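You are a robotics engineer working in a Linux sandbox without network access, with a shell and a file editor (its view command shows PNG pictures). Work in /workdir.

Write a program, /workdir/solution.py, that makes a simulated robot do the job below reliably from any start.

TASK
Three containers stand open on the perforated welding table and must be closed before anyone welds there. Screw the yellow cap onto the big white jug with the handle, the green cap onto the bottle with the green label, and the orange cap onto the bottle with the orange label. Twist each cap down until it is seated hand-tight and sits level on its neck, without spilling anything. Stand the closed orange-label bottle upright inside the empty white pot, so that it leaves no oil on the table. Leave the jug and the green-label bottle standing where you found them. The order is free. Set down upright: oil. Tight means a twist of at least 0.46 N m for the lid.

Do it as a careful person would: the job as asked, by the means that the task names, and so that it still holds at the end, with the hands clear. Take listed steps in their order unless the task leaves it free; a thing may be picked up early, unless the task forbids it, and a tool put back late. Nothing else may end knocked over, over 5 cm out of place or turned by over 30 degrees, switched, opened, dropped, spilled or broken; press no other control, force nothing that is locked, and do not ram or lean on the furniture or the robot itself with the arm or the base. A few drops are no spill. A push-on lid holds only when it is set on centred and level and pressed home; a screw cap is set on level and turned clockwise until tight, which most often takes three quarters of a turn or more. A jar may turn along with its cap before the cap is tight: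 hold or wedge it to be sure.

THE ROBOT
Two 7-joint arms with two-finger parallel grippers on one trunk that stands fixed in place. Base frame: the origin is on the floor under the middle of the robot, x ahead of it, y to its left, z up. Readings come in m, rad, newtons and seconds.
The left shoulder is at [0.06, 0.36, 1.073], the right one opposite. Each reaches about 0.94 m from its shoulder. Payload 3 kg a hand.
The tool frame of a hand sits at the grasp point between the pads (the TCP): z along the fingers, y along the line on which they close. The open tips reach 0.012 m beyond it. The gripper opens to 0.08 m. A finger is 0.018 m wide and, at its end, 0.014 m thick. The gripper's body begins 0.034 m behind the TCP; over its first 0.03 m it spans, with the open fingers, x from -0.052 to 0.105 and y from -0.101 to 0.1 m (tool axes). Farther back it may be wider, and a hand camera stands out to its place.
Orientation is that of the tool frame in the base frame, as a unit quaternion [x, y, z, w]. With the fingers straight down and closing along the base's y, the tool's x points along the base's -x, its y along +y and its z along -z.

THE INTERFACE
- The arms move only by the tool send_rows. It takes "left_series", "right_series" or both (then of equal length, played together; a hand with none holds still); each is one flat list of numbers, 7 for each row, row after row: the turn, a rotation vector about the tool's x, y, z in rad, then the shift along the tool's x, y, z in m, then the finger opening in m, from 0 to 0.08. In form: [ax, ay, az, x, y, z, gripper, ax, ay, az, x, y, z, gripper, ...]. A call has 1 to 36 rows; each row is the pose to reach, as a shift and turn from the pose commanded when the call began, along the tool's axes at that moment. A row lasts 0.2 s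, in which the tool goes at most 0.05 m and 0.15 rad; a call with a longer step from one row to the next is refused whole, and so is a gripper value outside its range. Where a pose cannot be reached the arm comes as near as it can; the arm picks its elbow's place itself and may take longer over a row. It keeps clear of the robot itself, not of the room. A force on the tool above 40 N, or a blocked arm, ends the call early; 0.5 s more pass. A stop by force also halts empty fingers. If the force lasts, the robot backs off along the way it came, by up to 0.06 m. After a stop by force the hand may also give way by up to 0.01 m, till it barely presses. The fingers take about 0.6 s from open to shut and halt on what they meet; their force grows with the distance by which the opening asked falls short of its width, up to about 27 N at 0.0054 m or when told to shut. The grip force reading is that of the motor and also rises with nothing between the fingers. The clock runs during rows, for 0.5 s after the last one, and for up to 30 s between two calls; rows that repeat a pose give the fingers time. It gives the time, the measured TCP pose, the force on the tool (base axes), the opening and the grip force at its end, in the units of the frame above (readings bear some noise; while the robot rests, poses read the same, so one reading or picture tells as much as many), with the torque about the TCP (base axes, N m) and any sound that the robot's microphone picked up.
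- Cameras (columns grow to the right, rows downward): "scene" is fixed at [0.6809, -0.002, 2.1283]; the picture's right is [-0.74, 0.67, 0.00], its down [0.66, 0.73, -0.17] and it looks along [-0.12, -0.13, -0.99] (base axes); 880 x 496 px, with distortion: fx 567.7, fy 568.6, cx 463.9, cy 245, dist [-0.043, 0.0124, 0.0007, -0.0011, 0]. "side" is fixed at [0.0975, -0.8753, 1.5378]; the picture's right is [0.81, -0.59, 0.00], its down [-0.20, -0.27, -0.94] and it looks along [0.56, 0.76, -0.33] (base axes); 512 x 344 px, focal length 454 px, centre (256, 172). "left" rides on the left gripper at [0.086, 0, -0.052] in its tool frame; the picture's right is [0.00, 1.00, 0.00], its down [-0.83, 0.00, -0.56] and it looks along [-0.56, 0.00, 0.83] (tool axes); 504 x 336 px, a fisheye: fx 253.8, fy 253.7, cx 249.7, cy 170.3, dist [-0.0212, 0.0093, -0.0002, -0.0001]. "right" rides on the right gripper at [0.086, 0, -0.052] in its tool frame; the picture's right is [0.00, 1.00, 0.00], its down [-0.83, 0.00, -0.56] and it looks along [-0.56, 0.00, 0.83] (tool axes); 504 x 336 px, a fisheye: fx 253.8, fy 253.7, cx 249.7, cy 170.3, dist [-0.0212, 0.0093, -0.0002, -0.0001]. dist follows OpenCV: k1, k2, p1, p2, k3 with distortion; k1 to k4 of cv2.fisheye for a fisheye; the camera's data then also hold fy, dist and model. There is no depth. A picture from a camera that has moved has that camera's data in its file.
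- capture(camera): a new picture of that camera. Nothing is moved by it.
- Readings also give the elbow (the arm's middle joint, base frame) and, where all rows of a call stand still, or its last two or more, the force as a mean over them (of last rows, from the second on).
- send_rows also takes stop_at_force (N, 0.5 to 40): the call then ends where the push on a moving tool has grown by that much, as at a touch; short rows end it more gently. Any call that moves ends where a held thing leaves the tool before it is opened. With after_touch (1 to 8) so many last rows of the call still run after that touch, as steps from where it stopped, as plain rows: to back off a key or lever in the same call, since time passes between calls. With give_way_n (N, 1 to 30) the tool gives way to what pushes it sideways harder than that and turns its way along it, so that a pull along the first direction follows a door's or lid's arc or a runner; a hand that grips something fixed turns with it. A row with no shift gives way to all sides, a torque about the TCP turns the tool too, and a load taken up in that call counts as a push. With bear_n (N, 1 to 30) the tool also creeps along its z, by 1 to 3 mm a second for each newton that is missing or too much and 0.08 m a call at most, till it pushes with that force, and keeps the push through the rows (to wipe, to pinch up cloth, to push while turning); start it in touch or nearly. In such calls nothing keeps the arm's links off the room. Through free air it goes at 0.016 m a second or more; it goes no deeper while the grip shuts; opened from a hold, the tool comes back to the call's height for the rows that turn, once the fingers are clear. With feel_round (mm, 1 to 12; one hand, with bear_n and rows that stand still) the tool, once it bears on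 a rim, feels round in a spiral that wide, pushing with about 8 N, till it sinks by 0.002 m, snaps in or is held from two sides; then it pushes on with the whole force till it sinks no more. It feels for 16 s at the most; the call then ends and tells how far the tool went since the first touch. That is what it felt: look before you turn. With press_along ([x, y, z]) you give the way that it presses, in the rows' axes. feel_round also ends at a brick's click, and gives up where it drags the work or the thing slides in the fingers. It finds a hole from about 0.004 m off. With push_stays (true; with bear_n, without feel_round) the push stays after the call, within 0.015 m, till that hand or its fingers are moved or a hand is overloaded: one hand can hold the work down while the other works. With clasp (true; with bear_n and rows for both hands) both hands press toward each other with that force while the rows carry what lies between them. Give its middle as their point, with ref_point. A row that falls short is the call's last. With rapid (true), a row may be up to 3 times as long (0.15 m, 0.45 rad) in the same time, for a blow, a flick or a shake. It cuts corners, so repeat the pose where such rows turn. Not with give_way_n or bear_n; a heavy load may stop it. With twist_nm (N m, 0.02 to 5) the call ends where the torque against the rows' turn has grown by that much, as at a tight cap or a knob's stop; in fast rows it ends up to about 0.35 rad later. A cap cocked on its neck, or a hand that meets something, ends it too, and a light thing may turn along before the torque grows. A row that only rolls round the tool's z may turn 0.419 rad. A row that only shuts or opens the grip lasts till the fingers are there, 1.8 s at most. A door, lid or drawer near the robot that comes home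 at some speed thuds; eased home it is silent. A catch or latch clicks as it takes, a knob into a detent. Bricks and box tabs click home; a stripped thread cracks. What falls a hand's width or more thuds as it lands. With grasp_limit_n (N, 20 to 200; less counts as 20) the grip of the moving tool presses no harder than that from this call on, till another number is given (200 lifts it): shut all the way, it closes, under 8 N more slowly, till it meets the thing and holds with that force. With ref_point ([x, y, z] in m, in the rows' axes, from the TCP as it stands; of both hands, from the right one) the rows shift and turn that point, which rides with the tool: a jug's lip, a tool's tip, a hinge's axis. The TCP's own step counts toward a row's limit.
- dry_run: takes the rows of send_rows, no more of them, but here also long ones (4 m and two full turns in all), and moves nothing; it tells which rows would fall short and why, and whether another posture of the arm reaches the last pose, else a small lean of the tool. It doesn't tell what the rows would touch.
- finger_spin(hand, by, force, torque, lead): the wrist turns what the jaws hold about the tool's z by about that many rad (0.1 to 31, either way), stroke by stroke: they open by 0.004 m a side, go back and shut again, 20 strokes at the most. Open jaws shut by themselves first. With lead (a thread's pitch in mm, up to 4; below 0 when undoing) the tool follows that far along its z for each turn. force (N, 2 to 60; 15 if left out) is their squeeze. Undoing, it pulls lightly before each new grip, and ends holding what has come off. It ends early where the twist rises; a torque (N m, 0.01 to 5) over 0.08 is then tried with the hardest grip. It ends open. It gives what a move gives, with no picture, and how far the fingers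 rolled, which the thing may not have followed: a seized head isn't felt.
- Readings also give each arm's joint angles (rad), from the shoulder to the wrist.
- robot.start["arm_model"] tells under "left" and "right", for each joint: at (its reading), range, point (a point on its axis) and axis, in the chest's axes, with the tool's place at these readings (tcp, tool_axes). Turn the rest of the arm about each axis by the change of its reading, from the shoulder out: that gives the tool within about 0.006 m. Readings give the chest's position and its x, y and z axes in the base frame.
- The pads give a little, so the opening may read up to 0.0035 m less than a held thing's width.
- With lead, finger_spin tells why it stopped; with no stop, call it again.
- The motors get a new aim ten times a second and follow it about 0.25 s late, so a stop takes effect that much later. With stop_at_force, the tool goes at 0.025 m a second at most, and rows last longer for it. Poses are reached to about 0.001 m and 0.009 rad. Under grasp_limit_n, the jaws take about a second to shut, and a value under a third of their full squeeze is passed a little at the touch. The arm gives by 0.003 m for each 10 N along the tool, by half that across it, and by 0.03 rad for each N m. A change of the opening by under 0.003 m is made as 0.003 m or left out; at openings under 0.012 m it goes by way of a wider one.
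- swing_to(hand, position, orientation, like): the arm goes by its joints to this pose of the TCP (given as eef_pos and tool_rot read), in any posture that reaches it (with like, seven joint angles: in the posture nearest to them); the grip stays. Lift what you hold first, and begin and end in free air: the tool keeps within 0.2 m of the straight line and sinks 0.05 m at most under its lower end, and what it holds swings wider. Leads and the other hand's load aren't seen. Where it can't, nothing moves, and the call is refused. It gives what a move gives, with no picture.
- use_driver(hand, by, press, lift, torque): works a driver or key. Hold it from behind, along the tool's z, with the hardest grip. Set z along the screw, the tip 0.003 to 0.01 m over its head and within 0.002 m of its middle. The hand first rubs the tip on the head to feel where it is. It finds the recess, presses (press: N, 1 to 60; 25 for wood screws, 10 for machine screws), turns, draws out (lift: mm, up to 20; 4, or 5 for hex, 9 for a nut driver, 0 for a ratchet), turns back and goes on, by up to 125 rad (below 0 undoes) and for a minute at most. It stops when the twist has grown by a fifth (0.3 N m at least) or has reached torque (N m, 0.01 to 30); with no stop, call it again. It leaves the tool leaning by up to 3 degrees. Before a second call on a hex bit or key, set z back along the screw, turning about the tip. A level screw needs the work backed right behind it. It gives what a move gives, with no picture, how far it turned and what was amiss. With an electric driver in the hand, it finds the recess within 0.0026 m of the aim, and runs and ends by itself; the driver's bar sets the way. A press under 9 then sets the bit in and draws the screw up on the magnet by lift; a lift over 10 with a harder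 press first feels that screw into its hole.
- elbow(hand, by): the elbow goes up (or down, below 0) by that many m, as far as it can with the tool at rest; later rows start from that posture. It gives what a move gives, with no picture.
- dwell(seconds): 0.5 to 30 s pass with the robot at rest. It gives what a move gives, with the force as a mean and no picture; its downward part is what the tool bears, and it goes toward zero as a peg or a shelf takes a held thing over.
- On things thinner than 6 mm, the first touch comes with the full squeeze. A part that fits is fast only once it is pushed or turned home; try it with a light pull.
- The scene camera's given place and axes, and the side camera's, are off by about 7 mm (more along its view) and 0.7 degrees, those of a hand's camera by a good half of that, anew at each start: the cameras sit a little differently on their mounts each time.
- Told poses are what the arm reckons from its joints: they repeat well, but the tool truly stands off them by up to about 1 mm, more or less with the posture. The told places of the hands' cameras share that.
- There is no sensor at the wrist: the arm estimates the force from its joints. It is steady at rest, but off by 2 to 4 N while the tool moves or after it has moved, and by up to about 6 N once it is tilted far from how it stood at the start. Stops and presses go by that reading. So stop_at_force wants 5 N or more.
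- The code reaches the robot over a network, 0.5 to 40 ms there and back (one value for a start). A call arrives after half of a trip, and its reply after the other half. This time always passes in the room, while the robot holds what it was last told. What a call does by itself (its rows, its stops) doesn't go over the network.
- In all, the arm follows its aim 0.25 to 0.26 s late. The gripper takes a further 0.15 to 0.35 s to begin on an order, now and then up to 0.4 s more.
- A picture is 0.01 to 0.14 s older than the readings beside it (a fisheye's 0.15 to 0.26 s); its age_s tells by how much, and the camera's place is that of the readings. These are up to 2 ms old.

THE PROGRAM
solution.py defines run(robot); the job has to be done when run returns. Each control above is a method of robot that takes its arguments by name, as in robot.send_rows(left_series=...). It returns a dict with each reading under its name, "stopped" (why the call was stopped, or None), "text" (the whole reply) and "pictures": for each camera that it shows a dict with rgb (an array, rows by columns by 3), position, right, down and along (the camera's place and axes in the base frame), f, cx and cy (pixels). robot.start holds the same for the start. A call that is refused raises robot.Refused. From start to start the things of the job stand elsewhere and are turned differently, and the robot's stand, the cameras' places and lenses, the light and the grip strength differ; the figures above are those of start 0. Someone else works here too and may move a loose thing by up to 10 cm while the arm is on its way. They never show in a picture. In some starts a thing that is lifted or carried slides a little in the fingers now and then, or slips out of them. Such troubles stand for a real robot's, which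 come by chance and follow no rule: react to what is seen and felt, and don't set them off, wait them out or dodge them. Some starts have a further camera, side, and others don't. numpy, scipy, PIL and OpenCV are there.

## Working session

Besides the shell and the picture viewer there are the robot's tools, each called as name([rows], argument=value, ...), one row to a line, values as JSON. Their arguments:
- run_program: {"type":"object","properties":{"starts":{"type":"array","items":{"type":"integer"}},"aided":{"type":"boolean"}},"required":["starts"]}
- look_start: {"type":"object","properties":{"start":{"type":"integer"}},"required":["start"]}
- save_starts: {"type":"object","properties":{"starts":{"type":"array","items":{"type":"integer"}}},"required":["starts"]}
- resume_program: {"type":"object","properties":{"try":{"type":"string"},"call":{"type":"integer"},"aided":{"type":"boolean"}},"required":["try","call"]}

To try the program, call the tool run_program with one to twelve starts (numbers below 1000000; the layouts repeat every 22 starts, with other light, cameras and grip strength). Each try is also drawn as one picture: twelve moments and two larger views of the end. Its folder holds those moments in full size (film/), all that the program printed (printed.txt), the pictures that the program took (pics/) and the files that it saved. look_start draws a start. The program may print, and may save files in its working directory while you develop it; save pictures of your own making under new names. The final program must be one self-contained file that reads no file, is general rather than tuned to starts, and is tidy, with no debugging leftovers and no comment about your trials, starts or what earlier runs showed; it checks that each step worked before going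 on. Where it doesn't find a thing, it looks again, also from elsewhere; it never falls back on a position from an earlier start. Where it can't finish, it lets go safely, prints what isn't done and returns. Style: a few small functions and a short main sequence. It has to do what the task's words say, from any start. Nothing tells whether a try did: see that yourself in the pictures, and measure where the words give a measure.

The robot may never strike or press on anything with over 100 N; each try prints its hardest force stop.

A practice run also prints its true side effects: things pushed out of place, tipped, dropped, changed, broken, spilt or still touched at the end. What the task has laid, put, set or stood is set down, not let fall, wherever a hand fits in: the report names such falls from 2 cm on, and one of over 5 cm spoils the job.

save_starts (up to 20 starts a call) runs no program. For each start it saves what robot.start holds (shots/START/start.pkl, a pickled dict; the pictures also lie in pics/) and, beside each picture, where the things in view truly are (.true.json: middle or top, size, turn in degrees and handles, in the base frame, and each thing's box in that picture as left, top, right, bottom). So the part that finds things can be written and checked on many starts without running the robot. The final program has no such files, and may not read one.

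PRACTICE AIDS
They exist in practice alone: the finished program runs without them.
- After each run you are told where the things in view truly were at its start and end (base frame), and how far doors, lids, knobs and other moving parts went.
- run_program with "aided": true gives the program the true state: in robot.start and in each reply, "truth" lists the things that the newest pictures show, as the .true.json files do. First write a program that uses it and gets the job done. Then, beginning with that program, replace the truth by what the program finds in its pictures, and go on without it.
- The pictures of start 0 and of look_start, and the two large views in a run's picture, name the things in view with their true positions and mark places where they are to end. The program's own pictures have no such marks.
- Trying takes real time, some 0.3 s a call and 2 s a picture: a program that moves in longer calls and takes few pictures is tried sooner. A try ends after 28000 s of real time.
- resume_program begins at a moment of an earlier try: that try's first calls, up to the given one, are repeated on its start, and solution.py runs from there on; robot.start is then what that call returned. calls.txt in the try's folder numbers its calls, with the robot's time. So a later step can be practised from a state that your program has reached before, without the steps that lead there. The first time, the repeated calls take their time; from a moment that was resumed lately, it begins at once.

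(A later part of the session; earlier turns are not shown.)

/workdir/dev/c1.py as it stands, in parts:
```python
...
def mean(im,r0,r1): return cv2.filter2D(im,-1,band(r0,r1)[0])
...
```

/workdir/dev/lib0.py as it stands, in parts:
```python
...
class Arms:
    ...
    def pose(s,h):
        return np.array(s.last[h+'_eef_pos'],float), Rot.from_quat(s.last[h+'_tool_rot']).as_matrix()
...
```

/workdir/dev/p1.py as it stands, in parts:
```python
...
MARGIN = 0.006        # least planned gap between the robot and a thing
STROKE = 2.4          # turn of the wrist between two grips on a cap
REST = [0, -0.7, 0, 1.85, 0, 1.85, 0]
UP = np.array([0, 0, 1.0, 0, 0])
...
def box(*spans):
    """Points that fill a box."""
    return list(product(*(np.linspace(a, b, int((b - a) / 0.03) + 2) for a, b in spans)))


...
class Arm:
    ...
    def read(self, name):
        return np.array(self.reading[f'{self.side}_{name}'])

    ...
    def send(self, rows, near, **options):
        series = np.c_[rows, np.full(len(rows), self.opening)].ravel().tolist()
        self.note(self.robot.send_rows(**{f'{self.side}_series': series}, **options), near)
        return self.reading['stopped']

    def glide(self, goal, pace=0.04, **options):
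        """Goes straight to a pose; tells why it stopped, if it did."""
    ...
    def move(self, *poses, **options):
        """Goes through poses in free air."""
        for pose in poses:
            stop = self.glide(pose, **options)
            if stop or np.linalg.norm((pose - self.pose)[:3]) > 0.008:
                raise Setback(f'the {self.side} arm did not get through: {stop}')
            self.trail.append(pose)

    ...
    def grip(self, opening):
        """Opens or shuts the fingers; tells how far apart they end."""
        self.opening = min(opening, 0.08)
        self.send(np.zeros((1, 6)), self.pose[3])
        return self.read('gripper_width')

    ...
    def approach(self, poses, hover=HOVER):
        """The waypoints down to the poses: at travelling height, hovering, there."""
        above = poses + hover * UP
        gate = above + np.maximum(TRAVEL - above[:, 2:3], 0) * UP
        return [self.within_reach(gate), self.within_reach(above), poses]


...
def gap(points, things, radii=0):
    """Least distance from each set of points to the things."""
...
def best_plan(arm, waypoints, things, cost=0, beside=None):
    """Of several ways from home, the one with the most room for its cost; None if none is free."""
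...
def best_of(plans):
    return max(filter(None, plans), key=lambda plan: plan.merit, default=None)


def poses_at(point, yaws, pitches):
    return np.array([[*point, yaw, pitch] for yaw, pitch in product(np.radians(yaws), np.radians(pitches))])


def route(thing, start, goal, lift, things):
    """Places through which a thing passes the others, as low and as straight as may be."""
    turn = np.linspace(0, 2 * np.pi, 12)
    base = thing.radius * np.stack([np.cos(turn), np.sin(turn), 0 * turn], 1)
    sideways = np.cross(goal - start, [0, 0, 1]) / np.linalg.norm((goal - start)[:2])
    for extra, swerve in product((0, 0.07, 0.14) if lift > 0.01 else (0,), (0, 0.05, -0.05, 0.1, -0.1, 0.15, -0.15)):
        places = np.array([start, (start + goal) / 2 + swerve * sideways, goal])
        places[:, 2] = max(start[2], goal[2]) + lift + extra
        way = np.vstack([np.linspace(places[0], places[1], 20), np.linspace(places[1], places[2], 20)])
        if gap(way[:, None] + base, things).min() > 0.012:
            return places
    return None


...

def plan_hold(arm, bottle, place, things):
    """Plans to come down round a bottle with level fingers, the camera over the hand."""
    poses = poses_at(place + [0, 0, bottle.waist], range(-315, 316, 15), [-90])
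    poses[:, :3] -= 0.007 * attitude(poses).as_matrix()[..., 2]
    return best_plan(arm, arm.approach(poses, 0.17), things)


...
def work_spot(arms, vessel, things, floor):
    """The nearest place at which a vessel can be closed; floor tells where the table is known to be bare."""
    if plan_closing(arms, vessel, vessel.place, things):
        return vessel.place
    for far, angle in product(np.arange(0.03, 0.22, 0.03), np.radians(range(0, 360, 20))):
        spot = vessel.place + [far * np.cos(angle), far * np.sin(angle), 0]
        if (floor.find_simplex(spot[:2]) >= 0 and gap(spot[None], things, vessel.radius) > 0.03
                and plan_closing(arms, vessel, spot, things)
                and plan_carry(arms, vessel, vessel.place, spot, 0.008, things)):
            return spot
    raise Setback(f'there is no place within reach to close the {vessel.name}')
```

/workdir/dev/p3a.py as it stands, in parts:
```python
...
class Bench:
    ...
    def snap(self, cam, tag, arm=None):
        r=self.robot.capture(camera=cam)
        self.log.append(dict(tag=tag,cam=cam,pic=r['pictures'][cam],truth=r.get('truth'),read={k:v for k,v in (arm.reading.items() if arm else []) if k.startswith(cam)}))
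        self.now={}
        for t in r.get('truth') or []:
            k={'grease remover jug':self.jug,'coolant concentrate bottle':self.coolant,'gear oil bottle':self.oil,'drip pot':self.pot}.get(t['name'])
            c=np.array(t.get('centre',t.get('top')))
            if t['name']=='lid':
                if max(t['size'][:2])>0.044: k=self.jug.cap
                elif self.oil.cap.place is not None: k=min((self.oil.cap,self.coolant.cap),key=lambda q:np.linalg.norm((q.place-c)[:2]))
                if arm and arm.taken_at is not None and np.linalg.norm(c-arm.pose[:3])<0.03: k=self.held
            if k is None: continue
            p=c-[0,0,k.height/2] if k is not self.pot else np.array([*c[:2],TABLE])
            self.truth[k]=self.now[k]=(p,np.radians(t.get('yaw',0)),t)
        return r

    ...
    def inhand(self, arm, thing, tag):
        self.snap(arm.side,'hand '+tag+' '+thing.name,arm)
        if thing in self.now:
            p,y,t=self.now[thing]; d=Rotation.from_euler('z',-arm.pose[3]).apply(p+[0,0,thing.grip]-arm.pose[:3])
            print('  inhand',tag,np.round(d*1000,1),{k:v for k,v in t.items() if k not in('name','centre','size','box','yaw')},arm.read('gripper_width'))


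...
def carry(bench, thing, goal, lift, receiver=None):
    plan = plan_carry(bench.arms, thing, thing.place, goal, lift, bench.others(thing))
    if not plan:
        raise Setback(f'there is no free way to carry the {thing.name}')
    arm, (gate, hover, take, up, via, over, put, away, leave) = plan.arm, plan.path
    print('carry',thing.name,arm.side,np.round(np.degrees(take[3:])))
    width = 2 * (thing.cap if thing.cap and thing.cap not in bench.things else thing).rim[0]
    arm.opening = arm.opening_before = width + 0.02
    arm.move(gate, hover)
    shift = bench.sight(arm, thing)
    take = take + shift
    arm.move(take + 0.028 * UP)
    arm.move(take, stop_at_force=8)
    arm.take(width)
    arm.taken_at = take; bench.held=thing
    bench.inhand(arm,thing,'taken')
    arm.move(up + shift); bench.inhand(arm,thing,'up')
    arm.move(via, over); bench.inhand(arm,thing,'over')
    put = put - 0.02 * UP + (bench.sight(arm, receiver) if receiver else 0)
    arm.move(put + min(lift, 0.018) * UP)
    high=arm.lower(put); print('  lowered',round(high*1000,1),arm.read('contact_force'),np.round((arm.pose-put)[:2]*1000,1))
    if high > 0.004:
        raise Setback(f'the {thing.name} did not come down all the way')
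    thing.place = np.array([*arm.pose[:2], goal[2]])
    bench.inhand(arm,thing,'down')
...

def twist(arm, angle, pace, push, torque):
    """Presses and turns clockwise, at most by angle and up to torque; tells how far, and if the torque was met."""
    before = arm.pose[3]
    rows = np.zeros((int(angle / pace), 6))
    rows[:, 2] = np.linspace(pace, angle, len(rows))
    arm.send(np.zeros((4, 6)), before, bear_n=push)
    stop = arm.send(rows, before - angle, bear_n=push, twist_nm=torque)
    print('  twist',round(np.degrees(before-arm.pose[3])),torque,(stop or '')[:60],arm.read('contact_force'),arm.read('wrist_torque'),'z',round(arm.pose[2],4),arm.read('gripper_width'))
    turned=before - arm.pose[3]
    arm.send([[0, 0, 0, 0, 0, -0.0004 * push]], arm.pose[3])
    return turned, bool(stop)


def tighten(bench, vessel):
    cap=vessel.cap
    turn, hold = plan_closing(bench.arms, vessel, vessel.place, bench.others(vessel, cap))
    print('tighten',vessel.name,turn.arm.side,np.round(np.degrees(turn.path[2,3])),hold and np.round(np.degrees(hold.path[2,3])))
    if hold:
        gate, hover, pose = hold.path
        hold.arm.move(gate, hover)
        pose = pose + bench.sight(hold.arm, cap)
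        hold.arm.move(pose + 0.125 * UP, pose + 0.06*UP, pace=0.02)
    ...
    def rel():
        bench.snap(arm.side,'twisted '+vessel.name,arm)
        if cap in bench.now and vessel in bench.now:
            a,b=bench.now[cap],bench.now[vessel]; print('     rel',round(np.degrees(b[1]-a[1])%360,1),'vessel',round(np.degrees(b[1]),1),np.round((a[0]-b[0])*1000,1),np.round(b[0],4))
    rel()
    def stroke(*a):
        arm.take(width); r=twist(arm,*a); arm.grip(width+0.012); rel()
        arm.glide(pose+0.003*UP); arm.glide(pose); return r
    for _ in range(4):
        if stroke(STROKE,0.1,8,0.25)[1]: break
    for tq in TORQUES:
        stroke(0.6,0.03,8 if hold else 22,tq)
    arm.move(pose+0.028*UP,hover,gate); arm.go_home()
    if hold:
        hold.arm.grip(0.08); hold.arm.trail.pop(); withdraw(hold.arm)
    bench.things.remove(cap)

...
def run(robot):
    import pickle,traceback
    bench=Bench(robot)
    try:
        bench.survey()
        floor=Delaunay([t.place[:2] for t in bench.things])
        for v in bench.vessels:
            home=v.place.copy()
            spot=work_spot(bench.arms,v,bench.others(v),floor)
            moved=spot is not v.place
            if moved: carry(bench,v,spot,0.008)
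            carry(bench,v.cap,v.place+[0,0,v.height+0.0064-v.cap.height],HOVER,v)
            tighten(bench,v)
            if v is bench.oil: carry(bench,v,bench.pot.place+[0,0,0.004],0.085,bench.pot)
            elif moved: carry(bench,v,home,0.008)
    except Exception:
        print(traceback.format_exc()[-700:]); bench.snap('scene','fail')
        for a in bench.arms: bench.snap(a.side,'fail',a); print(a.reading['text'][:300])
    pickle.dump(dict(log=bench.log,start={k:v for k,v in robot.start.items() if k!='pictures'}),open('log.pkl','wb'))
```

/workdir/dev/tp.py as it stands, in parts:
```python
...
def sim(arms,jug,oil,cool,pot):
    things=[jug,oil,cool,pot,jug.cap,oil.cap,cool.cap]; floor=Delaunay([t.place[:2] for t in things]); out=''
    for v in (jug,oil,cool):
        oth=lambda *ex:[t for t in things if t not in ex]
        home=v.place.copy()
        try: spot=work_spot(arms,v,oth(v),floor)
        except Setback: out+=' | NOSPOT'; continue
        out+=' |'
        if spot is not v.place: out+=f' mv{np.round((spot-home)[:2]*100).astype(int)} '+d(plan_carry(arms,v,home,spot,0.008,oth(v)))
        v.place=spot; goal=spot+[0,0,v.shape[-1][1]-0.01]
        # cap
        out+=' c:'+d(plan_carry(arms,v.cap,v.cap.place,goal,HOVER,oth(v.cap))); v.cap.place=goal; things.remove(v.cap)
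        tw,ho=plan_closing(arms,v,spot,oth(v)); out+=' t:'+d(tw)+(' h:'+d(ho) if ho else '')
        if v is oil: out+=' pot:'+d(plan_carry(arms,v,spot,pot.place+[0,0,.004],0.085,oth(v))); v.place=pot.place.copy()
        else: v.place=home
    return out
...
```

```bash
cd /workdir/dev; python3 - <<'E'
s=open('p1.py').read()
a=s.index('def route'); b=s.index('def plan_hold')
s=s[:a]+'''def route(thing, goal, lift, things):
    """Three places through which a thing passes the others, as low and as straight as may be."""
    turn = np.linspace(0, 2 * np.pi, 12)
    base = thing.radius * np.stack([np.cos(turn), np.sin(turn), 0 * turn], 1)
    ends = np.array([thing.place, goal])
    vias = sorted(ends.mean(0) + box((-0.18, 0.18), (-0.12, 0.12), (0, 0)),
                  key=lambda via: np.linalg.norm(ends - via, axis=1).sum() + 0.1 * np.linalg.norm(ends.mean(0) - via))
    for extra, room in product((0, 0.15) if lift > 0.01 else (0,), (0.03, 0.015)):
        for via in vias:
            places = np.array([ends[0], via, ends[1]])
            places[:, 2] = ends[:, 2].max() + lift + extra
            if gap(np.linspace(places[:2], places[1:], 20).reshape(-1, 1, 3) + base, things).min() > room:
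                return places
    return None


def plan_carry(arms, thing, goal, lift, things):
    """Plans to take a thing from above, shift it without turning it, and let go."""
    places = route(thing, goal, lift, things)
    if places is None:
        return None
    take = poses_at(thing.place + [0, 0, thing.grip], range(-180, 181, 20), (-24, -12, 0, 12, 24, 36))
    up, via, over, put = (take + [*(place - thing.place), 0, 0] for place in (*places, goal))
    return best_of(best_plan(arm, [*arm.approach(take), up, via, over, *arm.approach(put + 0.02 * UP, 0.04)[::-1]],
                             things, 0.04 * np.abs(take[:, 4])) for arm in arms)


'''+s[b:]
s=s.replace("plan_carry(arms, vessel, vessel.place, spot, 0.008, things)","plan_carry(arms, vessel, spot, 0.008, things)").replace("STROKE = 2.4 ","STROKE = 2.6 ")
open('p1.py','w').write(s)
t=open('tp.py').read().replace("v,home,spot,0.008","v,spot,0.008").replace("v.cap,v.cap.place,goal","v.cap,goal").replace("arms,v,spot,pot.place","arms,v,pot.place").replace("0.085","0.095")
open('tp.py','w').write(t)
s=open('p3a.py').read()
s=s.replace("plan_carry(bench.arms, thing, thing.place, goal","plan_carry(bench.arms, thing, goal").replace("0.085,bench.pot","0.095,bench.pot")
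s=s.replace('''                if arm and arm.taken_at is not None and np.linalg.norm(c-arm.pose[:3])<0.03: k=self.held''','''                if k is not self.jug.cap and k is not None and self.oil.cap not in self.things and np.linalg.norm((c-self.oil.place)[:2])<0.02: k=self.oil.cap
                if arm and arm.taken_at is not None and np.linalg.norm(c-arm.pose[:3])<0.03: k=self.held if self.held.cap is None else self.held.cap''')
a=s.index('def twist'); b=s.index('def tighten')
s=s[:a]+s[b:]
a=s.index('    def stroke'); b=s.index('    arm.move(pose+0.028*UP,hover,gate)')
s=s[:a]+'''    push=8 if hold else 15
    torques=[]; ht=[]; done=False; seat=None
    for stroke in range(3):
        arm.take(width); gf=arm.read('grasp_force')
        arm.send(np.zeros((12,6)),arm.pose[3],bear_n=push)
        for i in range(int(STROKE/0.12)):
            arm.send([[0,0,0.12,0,0,0]],arm.pose[3],bear_n=push)
            torques.append(arm.read('wrist_torque')[2]); 
            if hold: ht.append(arm.reading[hold.arm.side+'_wrist_torque'][2])
            g=np.mean(torques[-3:])-np.mean(torques[:20])
            if len(torques)>23 and g>0.27 and seat is None: seat=len(torques)
            if seat and len(torques)>=seat+7: done=True; break
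        print('  stroke',len(torques),'grip',gf,'F',arm.read('contact_force'),'z',arm.pose[2])
        arm.send([[0, 0, 0, 0, 0, -0.0004 * push]], arm.pose[3])
        arm.grip(width+0.012); rel()
        if done: break
        arm.glide(pose+0.003*UP); arm.glide(pose)
    b=np.mean(torques[:20]); print('  T',round(b,2),round(np.std(torques[:20]),2),' '.join(f'{100*(t-b):.0f}' for t in torques[28:]))
    if hold: b=np.mean(ht[:20]); print('  H',round(b,2),round(np.std(ht[:20]),2),' '.join(f'{-100*(t-b):.0f}' for t in ht[28:]))
'''+s[b:]
s=s.replace("; bench.inhand(arm,thing,'up')","")
open('p3a.py','w').write(s)
E
(OMP_NUM_THREADS=1 python3 tp.py 0 1 2 3 4 5 6 7 8 9 10 > o1.txt 2>&1 & OMP_NUM_THREADS=1 python3 tp.py 11 12 13 14 15 16 17 18 19 20 21 > o2.txt 2>&1; wait); cat o1.txt o2.txt | grep -E "NO|rror"; cat p1.py p3a.py > ../solution.py
```

```text
 1  | c:NONE t:r135/0(26) | c:r0/12(-1) t:r60/0(15) h:l-165/-90(9) pot:l-20/24(10) | c:l-80/-24(-11) t:l90/0(27) h:r-75/-90(18) 3s
```

```bash
cd /workdir/dev; sed -i 's/range(-180, 181, 20), (-24/range(-180, 181, 10), (-24/' p1.py; python3 tp.py 1; cat p1.py p3a.py > ../solution.py
```

```text
 1  | c:NONE t:r135/0(26) | c:r10/12(-1) t:r60/0(15) h:l-165/-90(9) pot:l-20/24(10) | c:l-70/-24(-10) t:l90/0(27) h:r-75/-90(18) 3s
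```

run_program(starts=[2,3,5,7,10,16], aided=true)

```text
start 2: the program ran to its end; ended at 43 s after 37 calls; force stops 0; side effects: jug with cap/cap is still touched; picture: runs/015_start2/film.png
truly, at the start (base frame, m): grease remover jug middle [0.604, -0.509, 1.074], turned -176.0 degrees; coolant concentrate bottle middle [0.648, -0.05, 1.039], turned 144.0 degrees; gear oil bottle middle [0.715, -0.214, 1.029], turned -180.0 degrees; drip pot top [0.622, 0.135, 0.944], turned 173.0 degrees; lid middle [0.55, -0.05, 0.948], turned -90.0 degrees
truly, at the end (base frame, m): grease remover jug middle [0.604, -0.509, 1.074], turned -176.0 degrees; coolant concentrate bottle middle [0.648, -0.05, 1.039], turned 144.0 degrees; gear oil bottle middle [0.715, -0.214, 1.029], turned -180.0 degrees; drip pot top [0.622, 0.135, 0.944], turned 173.0 degrees; lid middle [0.603, -0.509, 1.219], turned -90.0 degrees; steel wire brush middle [0.804, -0.533, 0.959], turned -82.0 degrees; hand file middle [0.928, -0.503, 0.949], turned -87.0 degrees; steel plate middle [0.846, -0.278, 0.944], turned -86.0 degrees; lid middle [0.55, -0.17, 0.948], turned -90.0 degrees
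carry yellow cap right [-10.   0.]
  inhand taken [-0.6 -0.  -0.6] {'tilt': 0, 'foot_top_z': [0.94, 0.962]} 0.0462
  inhand over [-0.5 -0.8 -1.1] {'tilt': 0, 'foot_top_z': [1.252, 1.274]} 0.0462
  lowered 15.4 [-0.8  0.4 -0.4] [0.  0.4]
Traceback (most recent call last):
  File "solution.py", line 483, in run
    carry(bench,v.cap,v.place+[0,0,v.height+0.0064-v.cap.height],HOVER,v)
    ~~~~~^^^^^^^^^^^^^^^^^^^^^^^^^^^^^^^^^^^^^^^^^^^^^^^^^^^^^^^^^^^^^^^^
  File "solution.py", line 414, in carry
    raise Setback(f'the {thing.name} did not come down all the way')
<run_path>.Setback: the yellow cap did not come down all the way

time_s: 16.2
left_eef_pos: [0.3602, 0.3298, 1.4003]
left_tool_rot: [0.175, 0.983, -0.009, 0.059]
left_contact_force: [0.2, -1.3, -0.2]
left_wrist_torque: [0.02, -0.05, -0.04]
left_gripper_width: 0.08
left_grasp_force: 0.0
left_joint angles: [0.236, -0.675, -0.077, 1.848, -0.031, 1.85, -0.19]
left_el
time_s: 42.5
left_eef_pos: [0.3606, 0.3296, 1.3999]
left_tool_rot: [0.175, 0.983, -0.009, 0.058]
left_contact_force: [1.8, -1.1, 0.3]
left_wrist_torque: [0.03, -0.06, -0.07]
left_gripper_width: 0.08
left_grasp_force: 0.1
left_joint angles: [0.236, -0.675, -0.077, 1.847, -0.031, 1.852, -0.19]
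left_el

start 3: the program ran to its end; ended at 45 s after 37 calls; force stops 0; side effects: jug with cap/cap is still touched; picture: runs/015_start3/film.png
truly, at the start (base frame, m): grease remover jug middle [0.551, -0.526, 1.074], turned -159.0 degrees; coolant concentrate bottle middle [0.715, 0.039, 1.039], turned -14.0 degrees; gear oil bottle middle [0.608, -0.081, 1.029], turned -165.0 degrees; drip pot top [0.495, 0.138, 0.944], turned 138.0 degrees; drip pot middle [0.495, 0.138, 0.975], turned 138.0 degrees; lid middle [0.5, 0.0, 0.948], turned -90.0 degrees
truly, at the end (base frame, m): grease remover jug middle [0.551, -0.526, 1.074], turned -159.0 degrees; coolant concentrate bottle middle [0.715, 0.039, 1.039], turned -14.0 degrees; gear oil bottle middle [0.608, -0.081, 1.029], turned -165.0 degrees; drip pot top [0.495, 0.138, 0.944], turned 138.0 degrees; lid middle [0.55, -0.527, 1.219], turned -90.0 degrees; steel wire brush middle [0.754, -0.483, 0.959], turned -82.0 degrees; soapstone marker middle [0.816, -0.688, 0.942], turned -80.0 degrees; hand file middle [0.878, -0.453, 0.949], turned -87.0 degrees
carry yellow cap right [-20.   0.]
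  inhand taken [-0.2 -0.2 -0.1] {'tilt': 0, 'foot_top_z': [0.94, 0.962]} 0.0468
  inhand over [-1.3 -1.4  0.2] {'tilt': 1, 'foot_top_z': [1.253, 1.275]} 0.0468
  lowered 15.6 [1.1 1.8 2.9] [ 0.3 -0.2]
Traceback (most recent call last):
  File "solution.py", line 483, in run
    carry(bench,v.cap,v.place+[0,0,v.height+0.0064-v.cap.height],HOVER,v)
    ~~~~~^^^^^^^^^^^^^^^^^^^^^^^^^^^^^^^^^^^^^^^^^^^^^^^^^^^^^^^^^^^^^^^^
  File "solution.py", line 414, in carry
    raise Setback(f'the {thing.name} did not come down all the way')
<run_path>.Setback: the yellow cap did not come down all the way

time_s: 16.6
left_eef_pos: [0.3602, 0.3301, 1.4001]
left_tool_rot: [0.175, 0.983, -0.01, 0.06]
left_contact_force: [0.5, -0.3, -1.0]
left_wrist_torque: [-0.07, 0.05, 0.05]
left_gripper_width: 0.08
left_grasp_force: 0.2
left_joint angles: [0.239, -0.679, -0.08, 1.85, -0.031, 1.847, -0.188]
left_elbow
time_s: 44.4
left_eef_pos: [0.3601, 0.3301, 1.4005]
left_tool_rot: [0.175, 0.983, -0.01, 0.06]
left_contact_force: [1.3, -0.2, -0.1]
left_wrist_torque: [-0.04, 0.14, 0.0]
left_gripper_width: 0.08
left_grasp_force: 0.0
left_joint angles: [0.241, -0.679, -0.08, 1.85, -0.031, 1.847, -0.188]
left_elbow:

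start 5: the program ran to its end; ended at 446 s after 403 calls; force stops 0; side effects: none; picture: runs/015_start5/film.png
truly, at the start (base frame, m): grease remover jug middle [0.575, -0.492, 1.074], turned -125.0 degrees; coolant concentrate bottle middle [0.592, -0.013, 1.039], turned -157.0 degrees; gear oil bottle middle [0.715, 0.01, 1.029], turned -168.0 degrees; drip pot top [0.554, 0.264, 0.944], turned 104.0 degrees
truly, at the end (base frame, m): grease remover jug middle [0.577, -0.495, 1.074], turned 62.0 degrees; coolant concentrate bottle middle [0.592, -0.013, 1.039], turned -165.0 degrees; gear oil bottle middle [0.555, 0.264, 1.033], turned -178.0 degrees; lid middle [0.577, -0.495, 1.201], turned -166.0 degrees; lid middle [0.555, 0.264, 1.117], turned -10.0 degrees
truly, parts that move: gas flow knob turns from 0 (shut) to 160 (open) degrees: 80 at the start, 80 to 80 on the way, 80 at the end

  lowered -0.5 [ 1.7  0.1 -3.3] [ 0. -0.]
  inhand down [-0.8 -0.6  0.5] {'tilt': 0, 'foot_top_z': [0.94, 1.118]} 0.0317
carry orange cap right [40. 12.]
  inhand taken [-0.2  0.3  0.1] {'tilt': 0, 'foot_top_z': [0.94, 0.956]} 0.0363
  inhand over [-0.5  0.4 -0.3] {'tilt': 0, 'foot_top_z': [1.168, 1.184]} 0.0363
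  lowered 0.0 [-1.5 -1.1 -0.2] [-0.5  0.1]
  inhand down [-0.4  0.2  0.6] {'tilt': 0, 'foot_top_z': [1.108, 1.125]} 0.0363
tighten orange-label bottle left 60.0 -75.0
  hold 0.0711 [2.9 2.5 3.3] [0.154 0.787 0.049 1.435 1.497 1.606 0.92 ] [0.03 0.8  0.22 1.43 1.4  1.53 0.93]
     rel 282.0 vessel -168.0 [  1.   0. 169.] [ 0.699 -0.016  0.94 ]
  stroke 21 grip 41.5 F [0.5 3.5 7. ] z 1.121
     rel 68.0 vessel -168.0 [  1.   0. 167.] [ 0.699 -0.016  0.94 ]
  stroke 42 grip 41.8 F [-0.5  1.2  7.9] z 1.12
     rel 192.0 vessel -168.0 [  1.   0. 166.] [ 0.699 -0.016  0.94 ]
  stroke 45 grip 41.9 F [-2.6  3.8  7.5] z 1.1219
     rel 193.0 vessel -176.0 [  0.   0. 166.] [ 0.698 -0.013  0.94 ]
  T -0.09 0.09 4 -12 -11 6 -2 7 9 30 30 56 77 97 63 111 67 108 42
  H 0.43 0.09 -17 -23 -12 -14 -11 0 -3 14 37 60 82 79 56 101 52 99 42
carry orange-label bottle left [-40.  12.]
  inhand taken [ 0.2 -0.6 -0.4] {'tilt': 0, 'foot_top_z': [0.94, 1.118]} 0.0374
  inhand over [ 0.2  0.4 -0. ] {'tilt': 0, 'foot_top_z': [1.038, 1.217]} 0.0374
  lowered 0.7 [ 1.2  1.4 -3.4] [0.1 0.1]
  inhand down [-0.  -0.1 -0.7] {'tilt': 0, 'foot_top_z': [0.944, 1.122]} 0.0374
carry green cap right [30.  0.]
  inhand taken [ 0.3 -0.1  0.2] {'tilt': 0, 'foot_top_z': [0.94, 0.956]} 0.0365
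  inhand over [ 0.6 -0.4  0.7] {'tilt': 0, 'foot_top_z': [1.188, 1.205]} 0.0365
  lowered -0.3 [-3.4 -0.6  0.6] [-0.4 -0.5]
  inhand down [0.6 0.2 0.9] {'tilt': 0, 'foot_top_z': [1.128, 1.145]} 0.0365
tighten green-label bottle right 165.0 -150.0
  hold 0.0759 [ 1.8 -2.5  3.2] [ 0.698  0.447  0.269  1.951 -1.724  1.578 -0.764] [ 0.6   0.46  0.38  1.95 -1.76  1.62 -0.77]
     rel 293.0 vessel -157.0 [  0.   0. 189.] [ 0.591 -0.013  0.94 ]
  stroke 21 grip 42.1 F [-1.2 -2.2  8.3] z 1.1404
     rel 79.0 vessel -157.0 [  0.   0. 187.] [ 0.591 -0.014  0.94 ]
  stroke 42 grip 41.6 F [ 2.2 -0.9  6.9] z 1.1401
     rel 203.0 vessel -165.0 [  0.   0. 186.] [ 0.592 -0.013  0.94 ]
  stroke 45 grip 41.4 F [ 1.5 -3.1  8.3] z 1.1419
     rel 203.0 vessel -165.0 [  0.   0. 186.] [ 0.592 -0.013  0.94 ]
  T 0.11 0.08 12 5 -2 7 8 3 -5 16 36 35 69 69 87 53 114 91 66
  H 0.2 0.11 1 7 8 4 7 5 5 27 47 53 67 69 96 81 121 83 71

start 7: the program ran to its end; ended at 45 s after 37 calls; force stops 0; side effects: jug with cap/cap is still touched; picture: runs/015_start7/film.png
truly, at the start (base frame, m): grease remover jug middle [0.482, -0.512, 1.074], turned -99.0 degrees; coolant concentrate bottle middle [0.44, 0.082, 1.039], turned -1.0 degrees; gear oil bottle middle [0.619, -0.162, 1.029], turned -104.0 degrees; drip pot top [0.454, 0.23, 0.944], turned -18.0 degrees
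truly, at the end (base frame, m): grease remover jug middle [0.482, -0.512, 1.074], turned -99.0 degrees; coolant concentrate bottle middle [0.44, 0.082, 1.039], turned -1.0 degrees; gear oil bottle middle [0.619, -0.162, 1.029], turned -104.0 degrees; drip pot top [0.454, 0.23, 0.944], turned -18.0 degrees; lid middle [0.483, -0.511, 1.219], turned -90.0 degrees; steel wire brush middle [0.704, -0.483, 0.959], turned -82.0 degrees; soapstone marker middle [0.766, -0.688, 0.942], turned -80.0 degrees
carry yellow cap right [-20.   0.]
  inhand taken [0.3 0.4 0.7] {'tilt': 0, 'foot_top_z': [0.94, 0.962]} 0.0468
  inhand over [0.1 0.4 1. ] {'tilt': 0, 'foot_top_z': [1.254, 1.276]} 0.0468
  lowered 14.7 [ 0.9  0.2 -0.5] [0.3 1.2]
Traceback (most recent call last):
  File "solution.py", line 483, in run
    carry(bench,v.cap,v.place+[0,0,v.height+0.0064-v.cap.height],HOVER,v)
    ~~~~~^^^^^^^^^^^^^^^^^^^^^^^^^^^^^^^^^^^^^^^^^^^^^^^^^^^^^^^^^^^^^^^^
  File "solution.py", line 414, in carry
    raise Setback(f'the {thing.name} did not come down all the way')
<run_path>.Setback: the yellow cap did not come down all the way

time_s: 16.2
left_eef_pos: [0.3597, 0.3301, 1.3997]
left_tool_rot: [0.173, 0.983, -0.011, 0.057]
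left_contact_force: [-1.0, -1.1, -0.7]
left_wrist_torque: [-0.05, -0.03, 0.03]
left_gripper_width: 0.0801
left_grasp_force: 0.1
left_joint angles: [0.232, -0.677, -0.079, 1.85, -0.028, 1.852, -0.188]
lef
time_s: 45.3
left_eef_pos: [0.3599, 0.33, 1.4]
left_tool_rot: [0.173, 0.983, -0.011, 0.057]
left_contact_force: [0.1, 0.9, 1.1]
left_wrist_torque: [-0.41, 0.14, 0.03]
left_gripper_width: 0.0801
left_grasp_force: 0.0
left_joint angles: [0.234, -0.675, -0.079, 1.847, -0.026, 1.854, -0.187]
left_elbow:

start 10: the program ran to its end; ended at 432 s after 386 calls; force stops 0; side effects: none; picture: runs/015_start10/film.png
truly, at the start (base frame, m): grease remover jug middle [0.74, -0.508, 1.074], turned 105.0 degrees; coolant concentrate bottle middle [0.647, 0.233, 1.039], turned 167.0 degrees; gear oil bottle middle [0.811, 0.012, 1.029], turned -176.0 degrees; drip pot top [0.811, 0.217, 0.944], turned -89.0 degrees; lid middle [0.64, -0.19, 0.951], turned -90.0 degrees
truly, at the end (base frame, m): grease remover jug middle [0.74, -0.506, 1.074], turned 34.0 degrees; coolant concentrate bottle middle [0.646, 0.234, 1.039], turned 167.0 degrees; gear oil bottle middle [0.81, 0.217, 1.033], turned 166.0 degrees; lid middle [0.646, 0.234, 1.133], turned -4.0 degrees
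ot_top_z': [0.948, 1.127]} 0.032
  lowered 0.0 [ 0.5 -0.5 -1.6] [-0.2 -0.7]
  inhand down [-0.7 -0.6 -0. ] {'tilt': 1, 'foot_top_z': [0.94, 1.119]} 0.032
carry orange cap left [-30.  12.]
  inhand taken [-0.9  0.9 -0.4] {'tilt': 0, 'foot_top_z': [0.94, 0.956]} 0.0367
  inhand over [ 0.   0.9 -0.7] {'tilt': 0, 'foot_top_z': [1.167, 1.183]} 0.0367
  lowered 0.4 [ 1.5 -0.1  1.3] [ 0.5 -0.4]
  inhand down [0.2 0.6 0.2] {'tilt': 0, 'foot_top_z': [1.108, 1.125]} 0.0367
tighten orange-label bottle left 75.0 -90.0
  hold 0.0712 [ 2.   0.5 -2.7] [0.154 0.838 0.267 1.372 1.614 1.187 0.902] [0.11 0.85 0.34 1.37 1.57 1.15 0.91]
     rel 274.0 vessel -176.0 [  0.   0. 169.] [0.741 0.068 0.94 ]
  stroke 21 grip 26.9 F [ 2.1 -2.4  6.9] z 1.1203
     rel 59.0 vessel -176.0 [  0.   0. 167.] [0.741 0.067 0.94 ]
  stroke 42 grip 26.5 F [ 1.1 -0.8  7.6] z 1.1194
     rel 184.0 vessel -176.0 [  0.   0. 166.] [0.741 0.068 0.94 ]
  stroke 45 grip 27.3 F [-1.6 -0.3  5.7] z 1.1221
     rel 184.0 vessel 166.0 [  0.   0. 166.] [0.74  0.068 0.94 ]
  T 0.09 0.06 -4 -1 -2 0 3 2 -6 4 39 44 72 94 75 56 103 79 48
  H 0.53 0.05 21 21 22 20 25 19 23 31 55 70 98 94 73 69 108 71 55
carry orange-label bottle left [-30.  24.]
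  inhand taken [ 0.2  0.3 -0.6] {'tilt': 0, 'foot_top_z': [0.94, 1.118]} 0.0375
  inhand over [-0.5  0.1 -0.4] {'tilt': 0, 'foot_top_z': [1.037, 1.216]} 0.0372
  lowered 0.8 [-0.5  0.1 -1. ] [-0.5 -0.6]
  inhand down [-0.7  0.3 -0.8] {'tilt': 0, 'foot_top_z': [0.944, 1.122]} 0.0372
carry green cap left [-20.   0.]
  inhand taken [-0.3  0.6 -0.5] {'tilt': 0, 'foot_top_z': [0.94, 0.956]} 0.0367
  inhand over [ 0.4  0.5 -0.7] {'tilt': 0, 'foot_top_z': [1.188, 1.204]} 0.0365
  lowered 0.9 [0.7 0.6 1.4] [-0.8  0.3]
  inhand down [ 0.5  0.9 -0.3] {'tilt': 0, 'foot_top_z': [1.129, 1.145]} 0.0365
tighten green-label bottle left 90.0 -105.0
  hold 0.0775 [ 2.9  0.7 -3.4] [0.37  0.745 0.443 1.475 2.117 0.688 0.553] [0.29 0.78 0.56 1.47 2.07 0.64 0.52]
     rel 261.0 vessel 167.0 [  0.   0. 189.] [0.647 0.233 0.94 ]
  stroke 21 grip 27.1 F [-1.9  0.9  8.8] z 1.14
     rel 47.0 vessel 167.0 [  0.   0. 187.] [0.647 0.233 0.94 ]
  stroke 42 grip 27.1 F [0.8 0.  6.4] z 1.1396
     rel 171.0 vessel 167.0 [  0.   0. 186.] [0.646 0.234 0.94 ]
  stroke 45 grip 26.9 F [-1.5 -3.8  8.2] z 1.1425
     rel 171.0 vessel 167.0 [  0.   0. 186.] [0.647 0.234 0.94 ]
  T 0.08 0.07 -5 -1 -6 -16 -20 -5 -7 19 38 47 68 66 31 64 67 34 85
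  H 0.49 0.06 -15 -12 -15 -16 -12 -15 4 26 46 57 69 72 44 70 70 60 92

start 16: the program ran to its end; ended at 44 s after 38 calls; force stops 0; side effects: jug with cap/cap is still touched; picture: runs/015_start16/film.png
truly, at the start (base frame, m): grease remover jug middle [0.576, -0.253, 1.074], turned 8.0 degrees; coolant concentrate bottle middle [0.385, 0.166, 1.039], turned 168.0 degrees; gear oil bottle middle [0.677, -0.095, 1.029], turned -25.0 degrees; drip pot top [0.562, 0.184, 0.944], turned -72.0 degrees
truly, at the end (base frame, m): grease remover jug middle [0.576, -0.253, 1.074], turned 8.0 degrees; coolant concentrate bottle middle [0.385, 0.166, 1.039], turned 168.0 degrees; gear oil bottle middle [0.677, -0.095, 1.029], turned -25.0 degrees; drip pot top [0.562, 0.184, 0.944], turned -72.0 degrees; lid middle [0.577, -0.254, 1.22], turned -92.0 degrees; steel plate middle [0.746, -0.228, 0.944], turned -86.0 degrees; lid middle [0.45, -0.12, 0.948], turned -90.0 degrees; steel wire brush middle [0.704, -0.483, 0.959], turned -82.0 degrees; lid middle [0.45, 0.0, 0.948], turned -90.0 degrees; hand file middle [0.828, -0.453, 0.949], turned -87.0 degrees; tacked weld coupon middle [0.766, 0.002, 0.943], turned -90.0 degrees; welding magnet middle [0.908, -0.167, 0.948], turned -70.0 degrees
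carry yellow cap right [10. 12.]
  inhand taken [-0.3 -0.7  0.3] {'tilt': 0, 'foot_top_z': [0.94, 0.962]} 0.0464
  inhand over [ 1.3 -0.1  0.3] {'tilt': 2, 'foot_top_z': [1.252, 1.276]} 0.0464
  lowered 15.6 [ 0.1 -0.8  1.3] [ 0.  -0.2]
Traceback (most recent call last):
  File "solution.py", line 483, in run
    carry(bench,v.cap,v.place+[0,0,v.height+0.0064-v.cap.height],HOVER,v)
    ~~~~~^^^^^^^^^^^^^^^^^^^^^^^^^^^^^^^^^^^^^^^^^^^^^^^^^^^^^^^^^^^^^^^^
  File "solution.py", line 414, in carry
    raise Setback(f'the {thing.name} did not come down all the way')
<run_path>.Setback: the yellow cap did not come down all the way

time_s: 16.1
left_eef_pos: [0.3598, 0.3306, 1.4001]
left_tool_rot: [0.176, 0.982, -0.01, 0.061]
left_contact_force: [-1.0, 3.2, 0.0]
left_wrist_torque: [-0.48, 0.07, 0.13]
left_gripper_width: 0.0802
left_grasp_force: 0.0
left_joint angles: [0.236, -0.681, -0.079, 1.852, -0.03, 1.847, -0.192]
left_el
time_s: 43.6
left_eef_pos: [0.36, 0.3299, 1.4]
left_tool_rot: [0.175, 0.983, -0.01, 0.062]
left_contact_force: [0.8, 2.9, -0.6]
left_wrist_torque: [-0.36, 0.18, 0.01]
left_gripper_width: 0.0802
left_grasp_force: 0.0
left_joint angles: [0.236, -0.681, -0.079, 1.854, -0.03, 1.845, -0.19]
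left_elbow: [
```

```bash
cd /workdir/runs; for s in 5 10; do head -17 015_start$s/printed.txt | cut -c1-200; done; for s in 2 3 5 7 10 16; do stat -c '%y %n' 015_start$s/solution.py 015_start$s/log.pkl 015_start$s/film.png | cut -c12-19,36-; done; ls -l --time-style=full-iso 015_start5/pics | awk '{print $7,$9}' | grep png | cut -c1-8,19- | head -60 | tr '\n' ' '
```

```text
carry yellow cap right [-10.   0.]
  inhand taken [ 0.2 -0.3  0.4] {'tilt': 0, 'foot_top_z': [0.94, 0.962]} 0.0462
  inhand over [-0.5  0.4  0.9] {'tilt': 0, 'foot_top_z': [1.253, 1.276]} 0.0462
  lowered -0.4 [ 0.6 -0.9  1.6] [ 0.6 -0.7]
  inhand down [ 0.4 -0.2  0. ] {'tilt': 0, 'foot_top_z': [1.192, 1.215]} 0.0462
tighten jug right 135.0 None
     rel 325.0 vessel -125.0 [  0.   0. 252.] [ 0.576 -0.493  0.94 ]
  stroke 21 grip 42.0 F [-2.2 -0.3 13.4] z 1.208
     rel 110.0 vessel -125.0 [  0.   0. 251.] [ 0.576 -0.493  0.94 ]
  stroke 42 grip 41.8 F [-2.   0.6 14.2] z 1.2079
     rel 225.0 vessel -153.0 [  0.   0. 250.] [ 0.577 -0.492  0.94 ]
  stroke 63 grip 42.3 F [ 0.6 -0.2 13.8] z 1.2088
     rel 228.0 vessel 62.0 [  0.   0. 250.] [ 0.577 -0.495  0.94 ]
  T 0.13 0.09 7 -6 -1 7 8 3 4 16 11 15 -2 6 15 24 19 -2 27 13 7 26 9 8 14 38 11 5 19 19 16 22 5 20 16 16 25
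carry orange-label bottle left [-40.   0.]
  inhand taken [ 0.2 -0.6  0.9] {'tilt': 0, 'foot_top_z': [0.941, 1.119]} 0.0317
  inhand over [-0.5  0.4  1.1] {'tilt': 0, 'foot_top_z': [0.947, 1.126]} 0.0317
carry yellow cap right [-10.  12.]
  inhand taken [-0.7 -0.  -0.2] {'tilt': 0, 'foot_top_z': [0.94, 0.962]} 0.0465
  inhand over [-1.3  0.1 -0.3] {'tilt': 0, 'foot_top_z': [1.253, 1.275]} 0.0465
  lowered 0.3 [ 2.8 -2.3 -0.5] [ 0.4 -0.9]
  inhand down [-0.6  0.8 -0.7] {'tilt': 0, 'foot_top_z': [1.192, 1.215]} 0.0465
tighten jug right 105.0 None
     rel 195.0 vessel 105.0 [  0.   0. 252.] [ 0.74  -0.508  0.94 ]
  stroke 21 grip 27.5 F [ 3.6 -0.9 14. ] z 1.2082
     rel 338.0 vessel 104.0 [  0.   0. 251.] [ 0.74  -0.508  0.94 ]
  stroke 42 grip 26.6 F [ 1.6 -0.9 15.5] z 1.2078
     rel 96.0 vessel 80.0 [  0.   0. 250.] [ 0.738 -0.507  0.94 ]
  stroke 49 grip 27.1 F [ 1.  -0.6 16.2] z 1.2081
     rel 97.0 vessel 34.0 [  0.   0. 250.] [ 0.74  -0.506  0.94 ]
  T 0.08 0.07 4 -5 -11 -1 9 5 3 1 18 9 8 22 31 39 23 23 10 21 -1 23 38
carry orange-label bottle left [-30.  24.]
  inhand taken [-0.3  0.2  0.1] {'tilt': 1, 'foot_top_z': [0.94, 1.119]} 0.032
  inhand over [-0.5  0.1  1.1] {'tilt': 0, 'foot_top_z': [0.948, 1.127]} 0.032
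23:01:00 015_start2/solution.py
23:02:36 015_start2/log.pkl
00:00:00 015_start2/film.png
23:01:57 015_start3/solution.py
23:03:40 015_start3/log.pkl
00:00:00 015_start3/film.png
23:01:57 015_start5/solution.py
23:25:40 015_start5/log.pkl
00:00:00 015_start5/film.png
23:01:01 015_start7/solution.py
23:02:46 015_start7/log.pkl
00:00:00 015_start7/film.png
23:01:02 015_start10/solution.py
23:23:39 015_start10/log.pkl
00:00:00 015_start10/film.png
23:01:01 015_start16/solution.py
23:02:43 015_start16/log.pkl
00:00:00 015_start16/film.png
00:00:00 000_left.png 00:00:00 000_right.png 00:00:00 000_scene.png 00:00:00 000_side.png 00:00:00 003_scene.png 00:00:00 004_left.png 00:00:00 006_left.png 00:00:00 008_left.png 00:00:00 011_left.png 00:00:00 015_right.png 00:00:00 017_right.png 00:00:00 019_right.png 00:00:00 022_right.png 00:00:00 027_right.png 00:00:00 032_right.png 00:00:00 036_right.png 00:00:00 037_right.png 00:00:00 041_right.png 00:00:00 045_right.png 00:00:00 052_right.png 00:00:00 055_right.png 00:00:00 085_right.png 00:00:00 119_right.png 00:00:00 152_right.png 00:00:00 164_left.png 00:00:00 168_left.png 00:00:00 173_left.png 00:00:00 176_left.png 00:00:00 180_left.png 00:00:00 186_right.png 00:00:00 190_right.png 00:00:00 195_right.png 00:00:00 196_right.png 00:00:00 199_right.png 00:00:00 204_right.png 00:00:00 210_right.png 00:00:00 218_left.png 00:00:00 221_left.png 00:00:00 249_left.png 00:00:00 280_left.png 00:00:00 292_left.png 00:00:00 306_left.png 00:00:00 310_left.png 00:00:00 314_left.png 00:00:00 315_left.png 00:00:00 319_left.png 00:00:00 323_left.png 00:00:00 328_right.png 00:00:00 332_right.png 00:00:00 337_right.png 00:00:00 338_right.png 00:00:00 341_right.png 00:00:00 345_right.png 00:00:00 352_left.png 00:00:00 360_right.png 00:00:00 363_right.png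 00:00:00 390_right.png 00:00:00 421_right.png 00:00:00 432_right.png 
```

```bash
cd /workdir/dev; sed -n 28,40p ../runs/015_start2/calls.txt | tr '\n' ';'; echo; sed -n 48,58p ../runs/015_start10/calls.txt | tr '\n' ';'; cat > e10.py <<'E'
def run(robot):
    r=robot.dwell(seconds=0.5)
    h='right'; z0=r[h+'_eef_pos'][2]
    def S(rows,g,**kw):
        return robot.send_rows(**{h+'_series':np.c_[rows,np.full(len(rows),g)].ravel().tolist()},**kw)
    def rel():
        T=robot.capture(camera=h)['truth']
        b=[t for t in T if t['name'].startswith('grease')][0]; l=[t for t in T if t['name']=='lid' and np.hypot(*(np.array(t['centre'])-b['centre'])[:2])<0.02][0]
        return f"rel {(b['yaw']-l['yaw']-195)%360} b {b['yaw']} {b['centre']} z {l['foot_top_z']}"
    def steps(tag,n,a,g,push,t=True):
        T=[];F=[]
        for i in range(n):
            r=S([[0,0,a,0,0,0]],g,**({'bear_n':push} if push else {})); T.append(r[h+'_wrist_torque'][2]); F.append(r[h+'_contact_force'][2])
        print(tag,push,'T %.2f+-%.2f'%(np.mean(T[2:]),np.std(T[2:])/np.sqrt(n-2)),'F %.1f'%np.mean(F[2:]),'z',r[h+'_eef_pos'][2],rel() if t else '',' '.join('%.0f'%(100*x) for x in T))
    def back(a,push):
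        S([[0,0,0,0,0,-0.0004*push]],0); S(np.zeros((1,6)),0.06); r=S([[0,0,0,0,0,-0.002]],0.06)
        n=int(a/0.4)+1; r=S([[0,0,-a*(i+1)/n,0,0,0] for i in range(n)],0.06); r=S([[0,0,0,0,0,r[h+'_eef_pos'][2]-z0]],0.06); S(np.zeros((1,6)),0)
    steps('air',12,0.12,0.06,0); S([[0,0,-0.36*(i+1),0,0,0] for i in range(4)],0.06); S(np.zeros((1,6)),0)
    S(np.zeros((12,6)),0,bear_n=8); steps('free',10,0.12,0,8); steps('free',10,0.12,0,16); back(2.4,16)
    steps('free',10,0.12,0,0); steps('seat',10,0.12,0,0); back(2.4,0)
    for p in (0,10,20,25,30):
        if p: S(np.zeros((12,6)),0,bear_n=p)
        steps('plateau',14,0.1,0,p); back(1.4,p)
E
(echo "import numpy as np"; cat e10.py) > ../solution.py
```

```text
28 37.9 s send_rows;29 39.0 s send_rows;30 40.3 s send_rows;31 40.4 s capture;32 40.4 s capture;33 41.3 s send_rows;34 42.5 s send_rows;35 42.5 s capture;36 42.5 s capture;37 42.5 s capture;
48 61.5 s send_rows;49 64.4 s send_rows;50 65.1 s send_rows;51 65.8 s send_rows;52 66.6 s send_rows;53 67.3 s send_rows;54 68.1 s send_rows;55 68.8 s send_rows;56 69.7 s send_rows;57 70.4 s send_rows;58 71.1 s send_rows;
```

```bash
cd /workdir/dev; sed -n 40,60p ../runs/015_start10/calls.txt | tr '\n' ';'; ls ../runs/015_start10/pics | grep png | tr '\n' ' ' | cut -c1-500
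```

```text
40 48.2 s send_rows;41 51.7 s send_rows;42 55.5 s send_rows;43 56.3 s send_rows;44 56.4 s capture;45 57.4 s send_rows;46 59.1 s send_rows;47 59.1 s capture;48 61.5 s send_rows;49 64.4 s send_rows;50 65.1 s send_rows;51 65.8 s send_rows;52 66.6 s send_rows;53 67.3 s send_rows;54 68.1 s send_rows;55 68.8 s send_rows;56 69.7 s send_rows;57 70.4 s send_rows;58 71.1 s send_rows;59 71.8 s send_rows;60 72.5 s send_rows;000_left.png 000_right.png 000_scene.png 000_side.png 003_scene.png 004_left.png 006_left.png 009_left.png 011_left.png 015_right.png 017_right.png 020_right.png 022_right.png 028_right.png 032_right.png 037_right.png 038_right.png 042_right.png 046_right.png 052_right.png 056_right.png 086_right.png 120_right.png 137_right.png 146_left.png 150_left.png 155_left.png 158_left.png 162_left.png 168_left.png 173_left.png 177_left.png 178_left.png 181_left.png 186_left.png 193_right.png 201_left.png 
```

resume_program(try="015_start10", call=47, aided=true)

```text
start 10: the program ran to its end; ended at 215 s after 182 calls; force stops 0; side effects: jug with cap/cap is still touched; picture: runs/016_start10/film.png
truly, at the start (base frame, m): grease remover jug middle [0.74, -0.508, 1.074], turned 105.0 degrees; coolant concentrate bottle middle [0.647, 0.233, 1.039], turned 167.0 degrees; gear oil bottle middle [0.811, 0.012, 1.029], turned -176.0 degrees; drip pot top [0.811, 0.217, 0.944], turned -89.0 degrees; lid middle [0.64, -0.19, 0.951], turned -90.0 degrees
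truly, at the end (base frame, m): grease remover jug middle [0.74, -0.506, 1.074], turned 81.0 degrees; coolant concentrate bottle middle [0.647, 0.233, 1.039], turned 167.0 degrees; gear oil bottle middle [0.811, 0.012, 1.029], turned -176.0 degrees; drip pot top [0.811, 0.217, 0.944], turned -89.0 degrees; lid middle [0.74, -0.506, 1.2], turned -24.0 degrees; steel wire brush middle [0.904, -0.433, 0.959], turned -82.0 degrees; soapstone marker middle [0.965, -0.638, 0.942], turned -80.0 degrees; hand file middle [1.028, -0.404, 0.949], turned -87.0 degrees
air 0 T 0.03+-0.02 F -0.3 z 1.2091 rel 0.0 b 105.0 [0.74, -0.508, 1.074] z [1.192, 1.214] 13 9 6 12 13 0 -1 -4 -6 4 6 0
free 8 T 0.07+-0.03 F 7.9 z 1.2084 rel 67.0 b 104.0 [0.74, -0.508, 1.074] z [1.192, 1.214] 10 10 6 7 -4 13 -5 7 13 17
free 16 T 0.08+-0.02 F 15.9 z 1.2073 rel 135.0 b 104.0 [0.74, -0.508, 1.074] z [1.191, 1.213] 5 9 13 4 3 14 2 6 6 14
free 0 T 0.06+-0.02 F -0.1 z 1.2103 rel 204.0 b 104.0 [0.74, -0.508, 1.074] z [1.19, 1.212] 7 -3 10 3 -2 9 11 4 10 -1
seat 0 T 0.04+-0.02 F -0.5 z 1.2096 rel 246.0 b 77.0 [0.741, -0.508, 1.074] z [1.19, 1.212] 4 0 -2 8 -2 10 10 2 2 6
plateau 0 T 0.08+-0.02 F -0.6 z 1.2099 rel 249.0 b 0.0 [0.741, -0.508, 1.074] z [1.19, 1.212] 10 26 18 15 13 -4 10 5 20 8 8 -9 8 5
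plateau 10 T 0.16+-0.02 F 9.8 z 1.2095 rel 257.0 b -71.0 [0.74, -0.508, 1.074] z [1.19, 1.212] 31 17 6 12 9 21 16 11 31 32 10 11 17 15
plateau 20 T 0.30+-0.02 F 19.8 z 1.208 rel 269.0 b -134.0 [0.739, -0.507, 1.074] z [1.189, 1.211] 66 66 32 33 33 17 39 23 28 30 40 47 20 23
plateau 25 T 0.44+-0.03 F 24.2 z 1.2054 rel 270.0 b 154.0 [0.738, -0.507, 1.074] z [1.189, 1.211] 45 34 62 39 45 69 45 43 46 44 33 32 24 43
plateau 30 T 0.50+-0.04 F 29.6 z 1.2053 rel 270.0 b 81.0 [0.74, -0.506, 1.074] z [1.189, 1.212] 62 39 44 58 50 59 63 34 39 37 58 56 70 29
```

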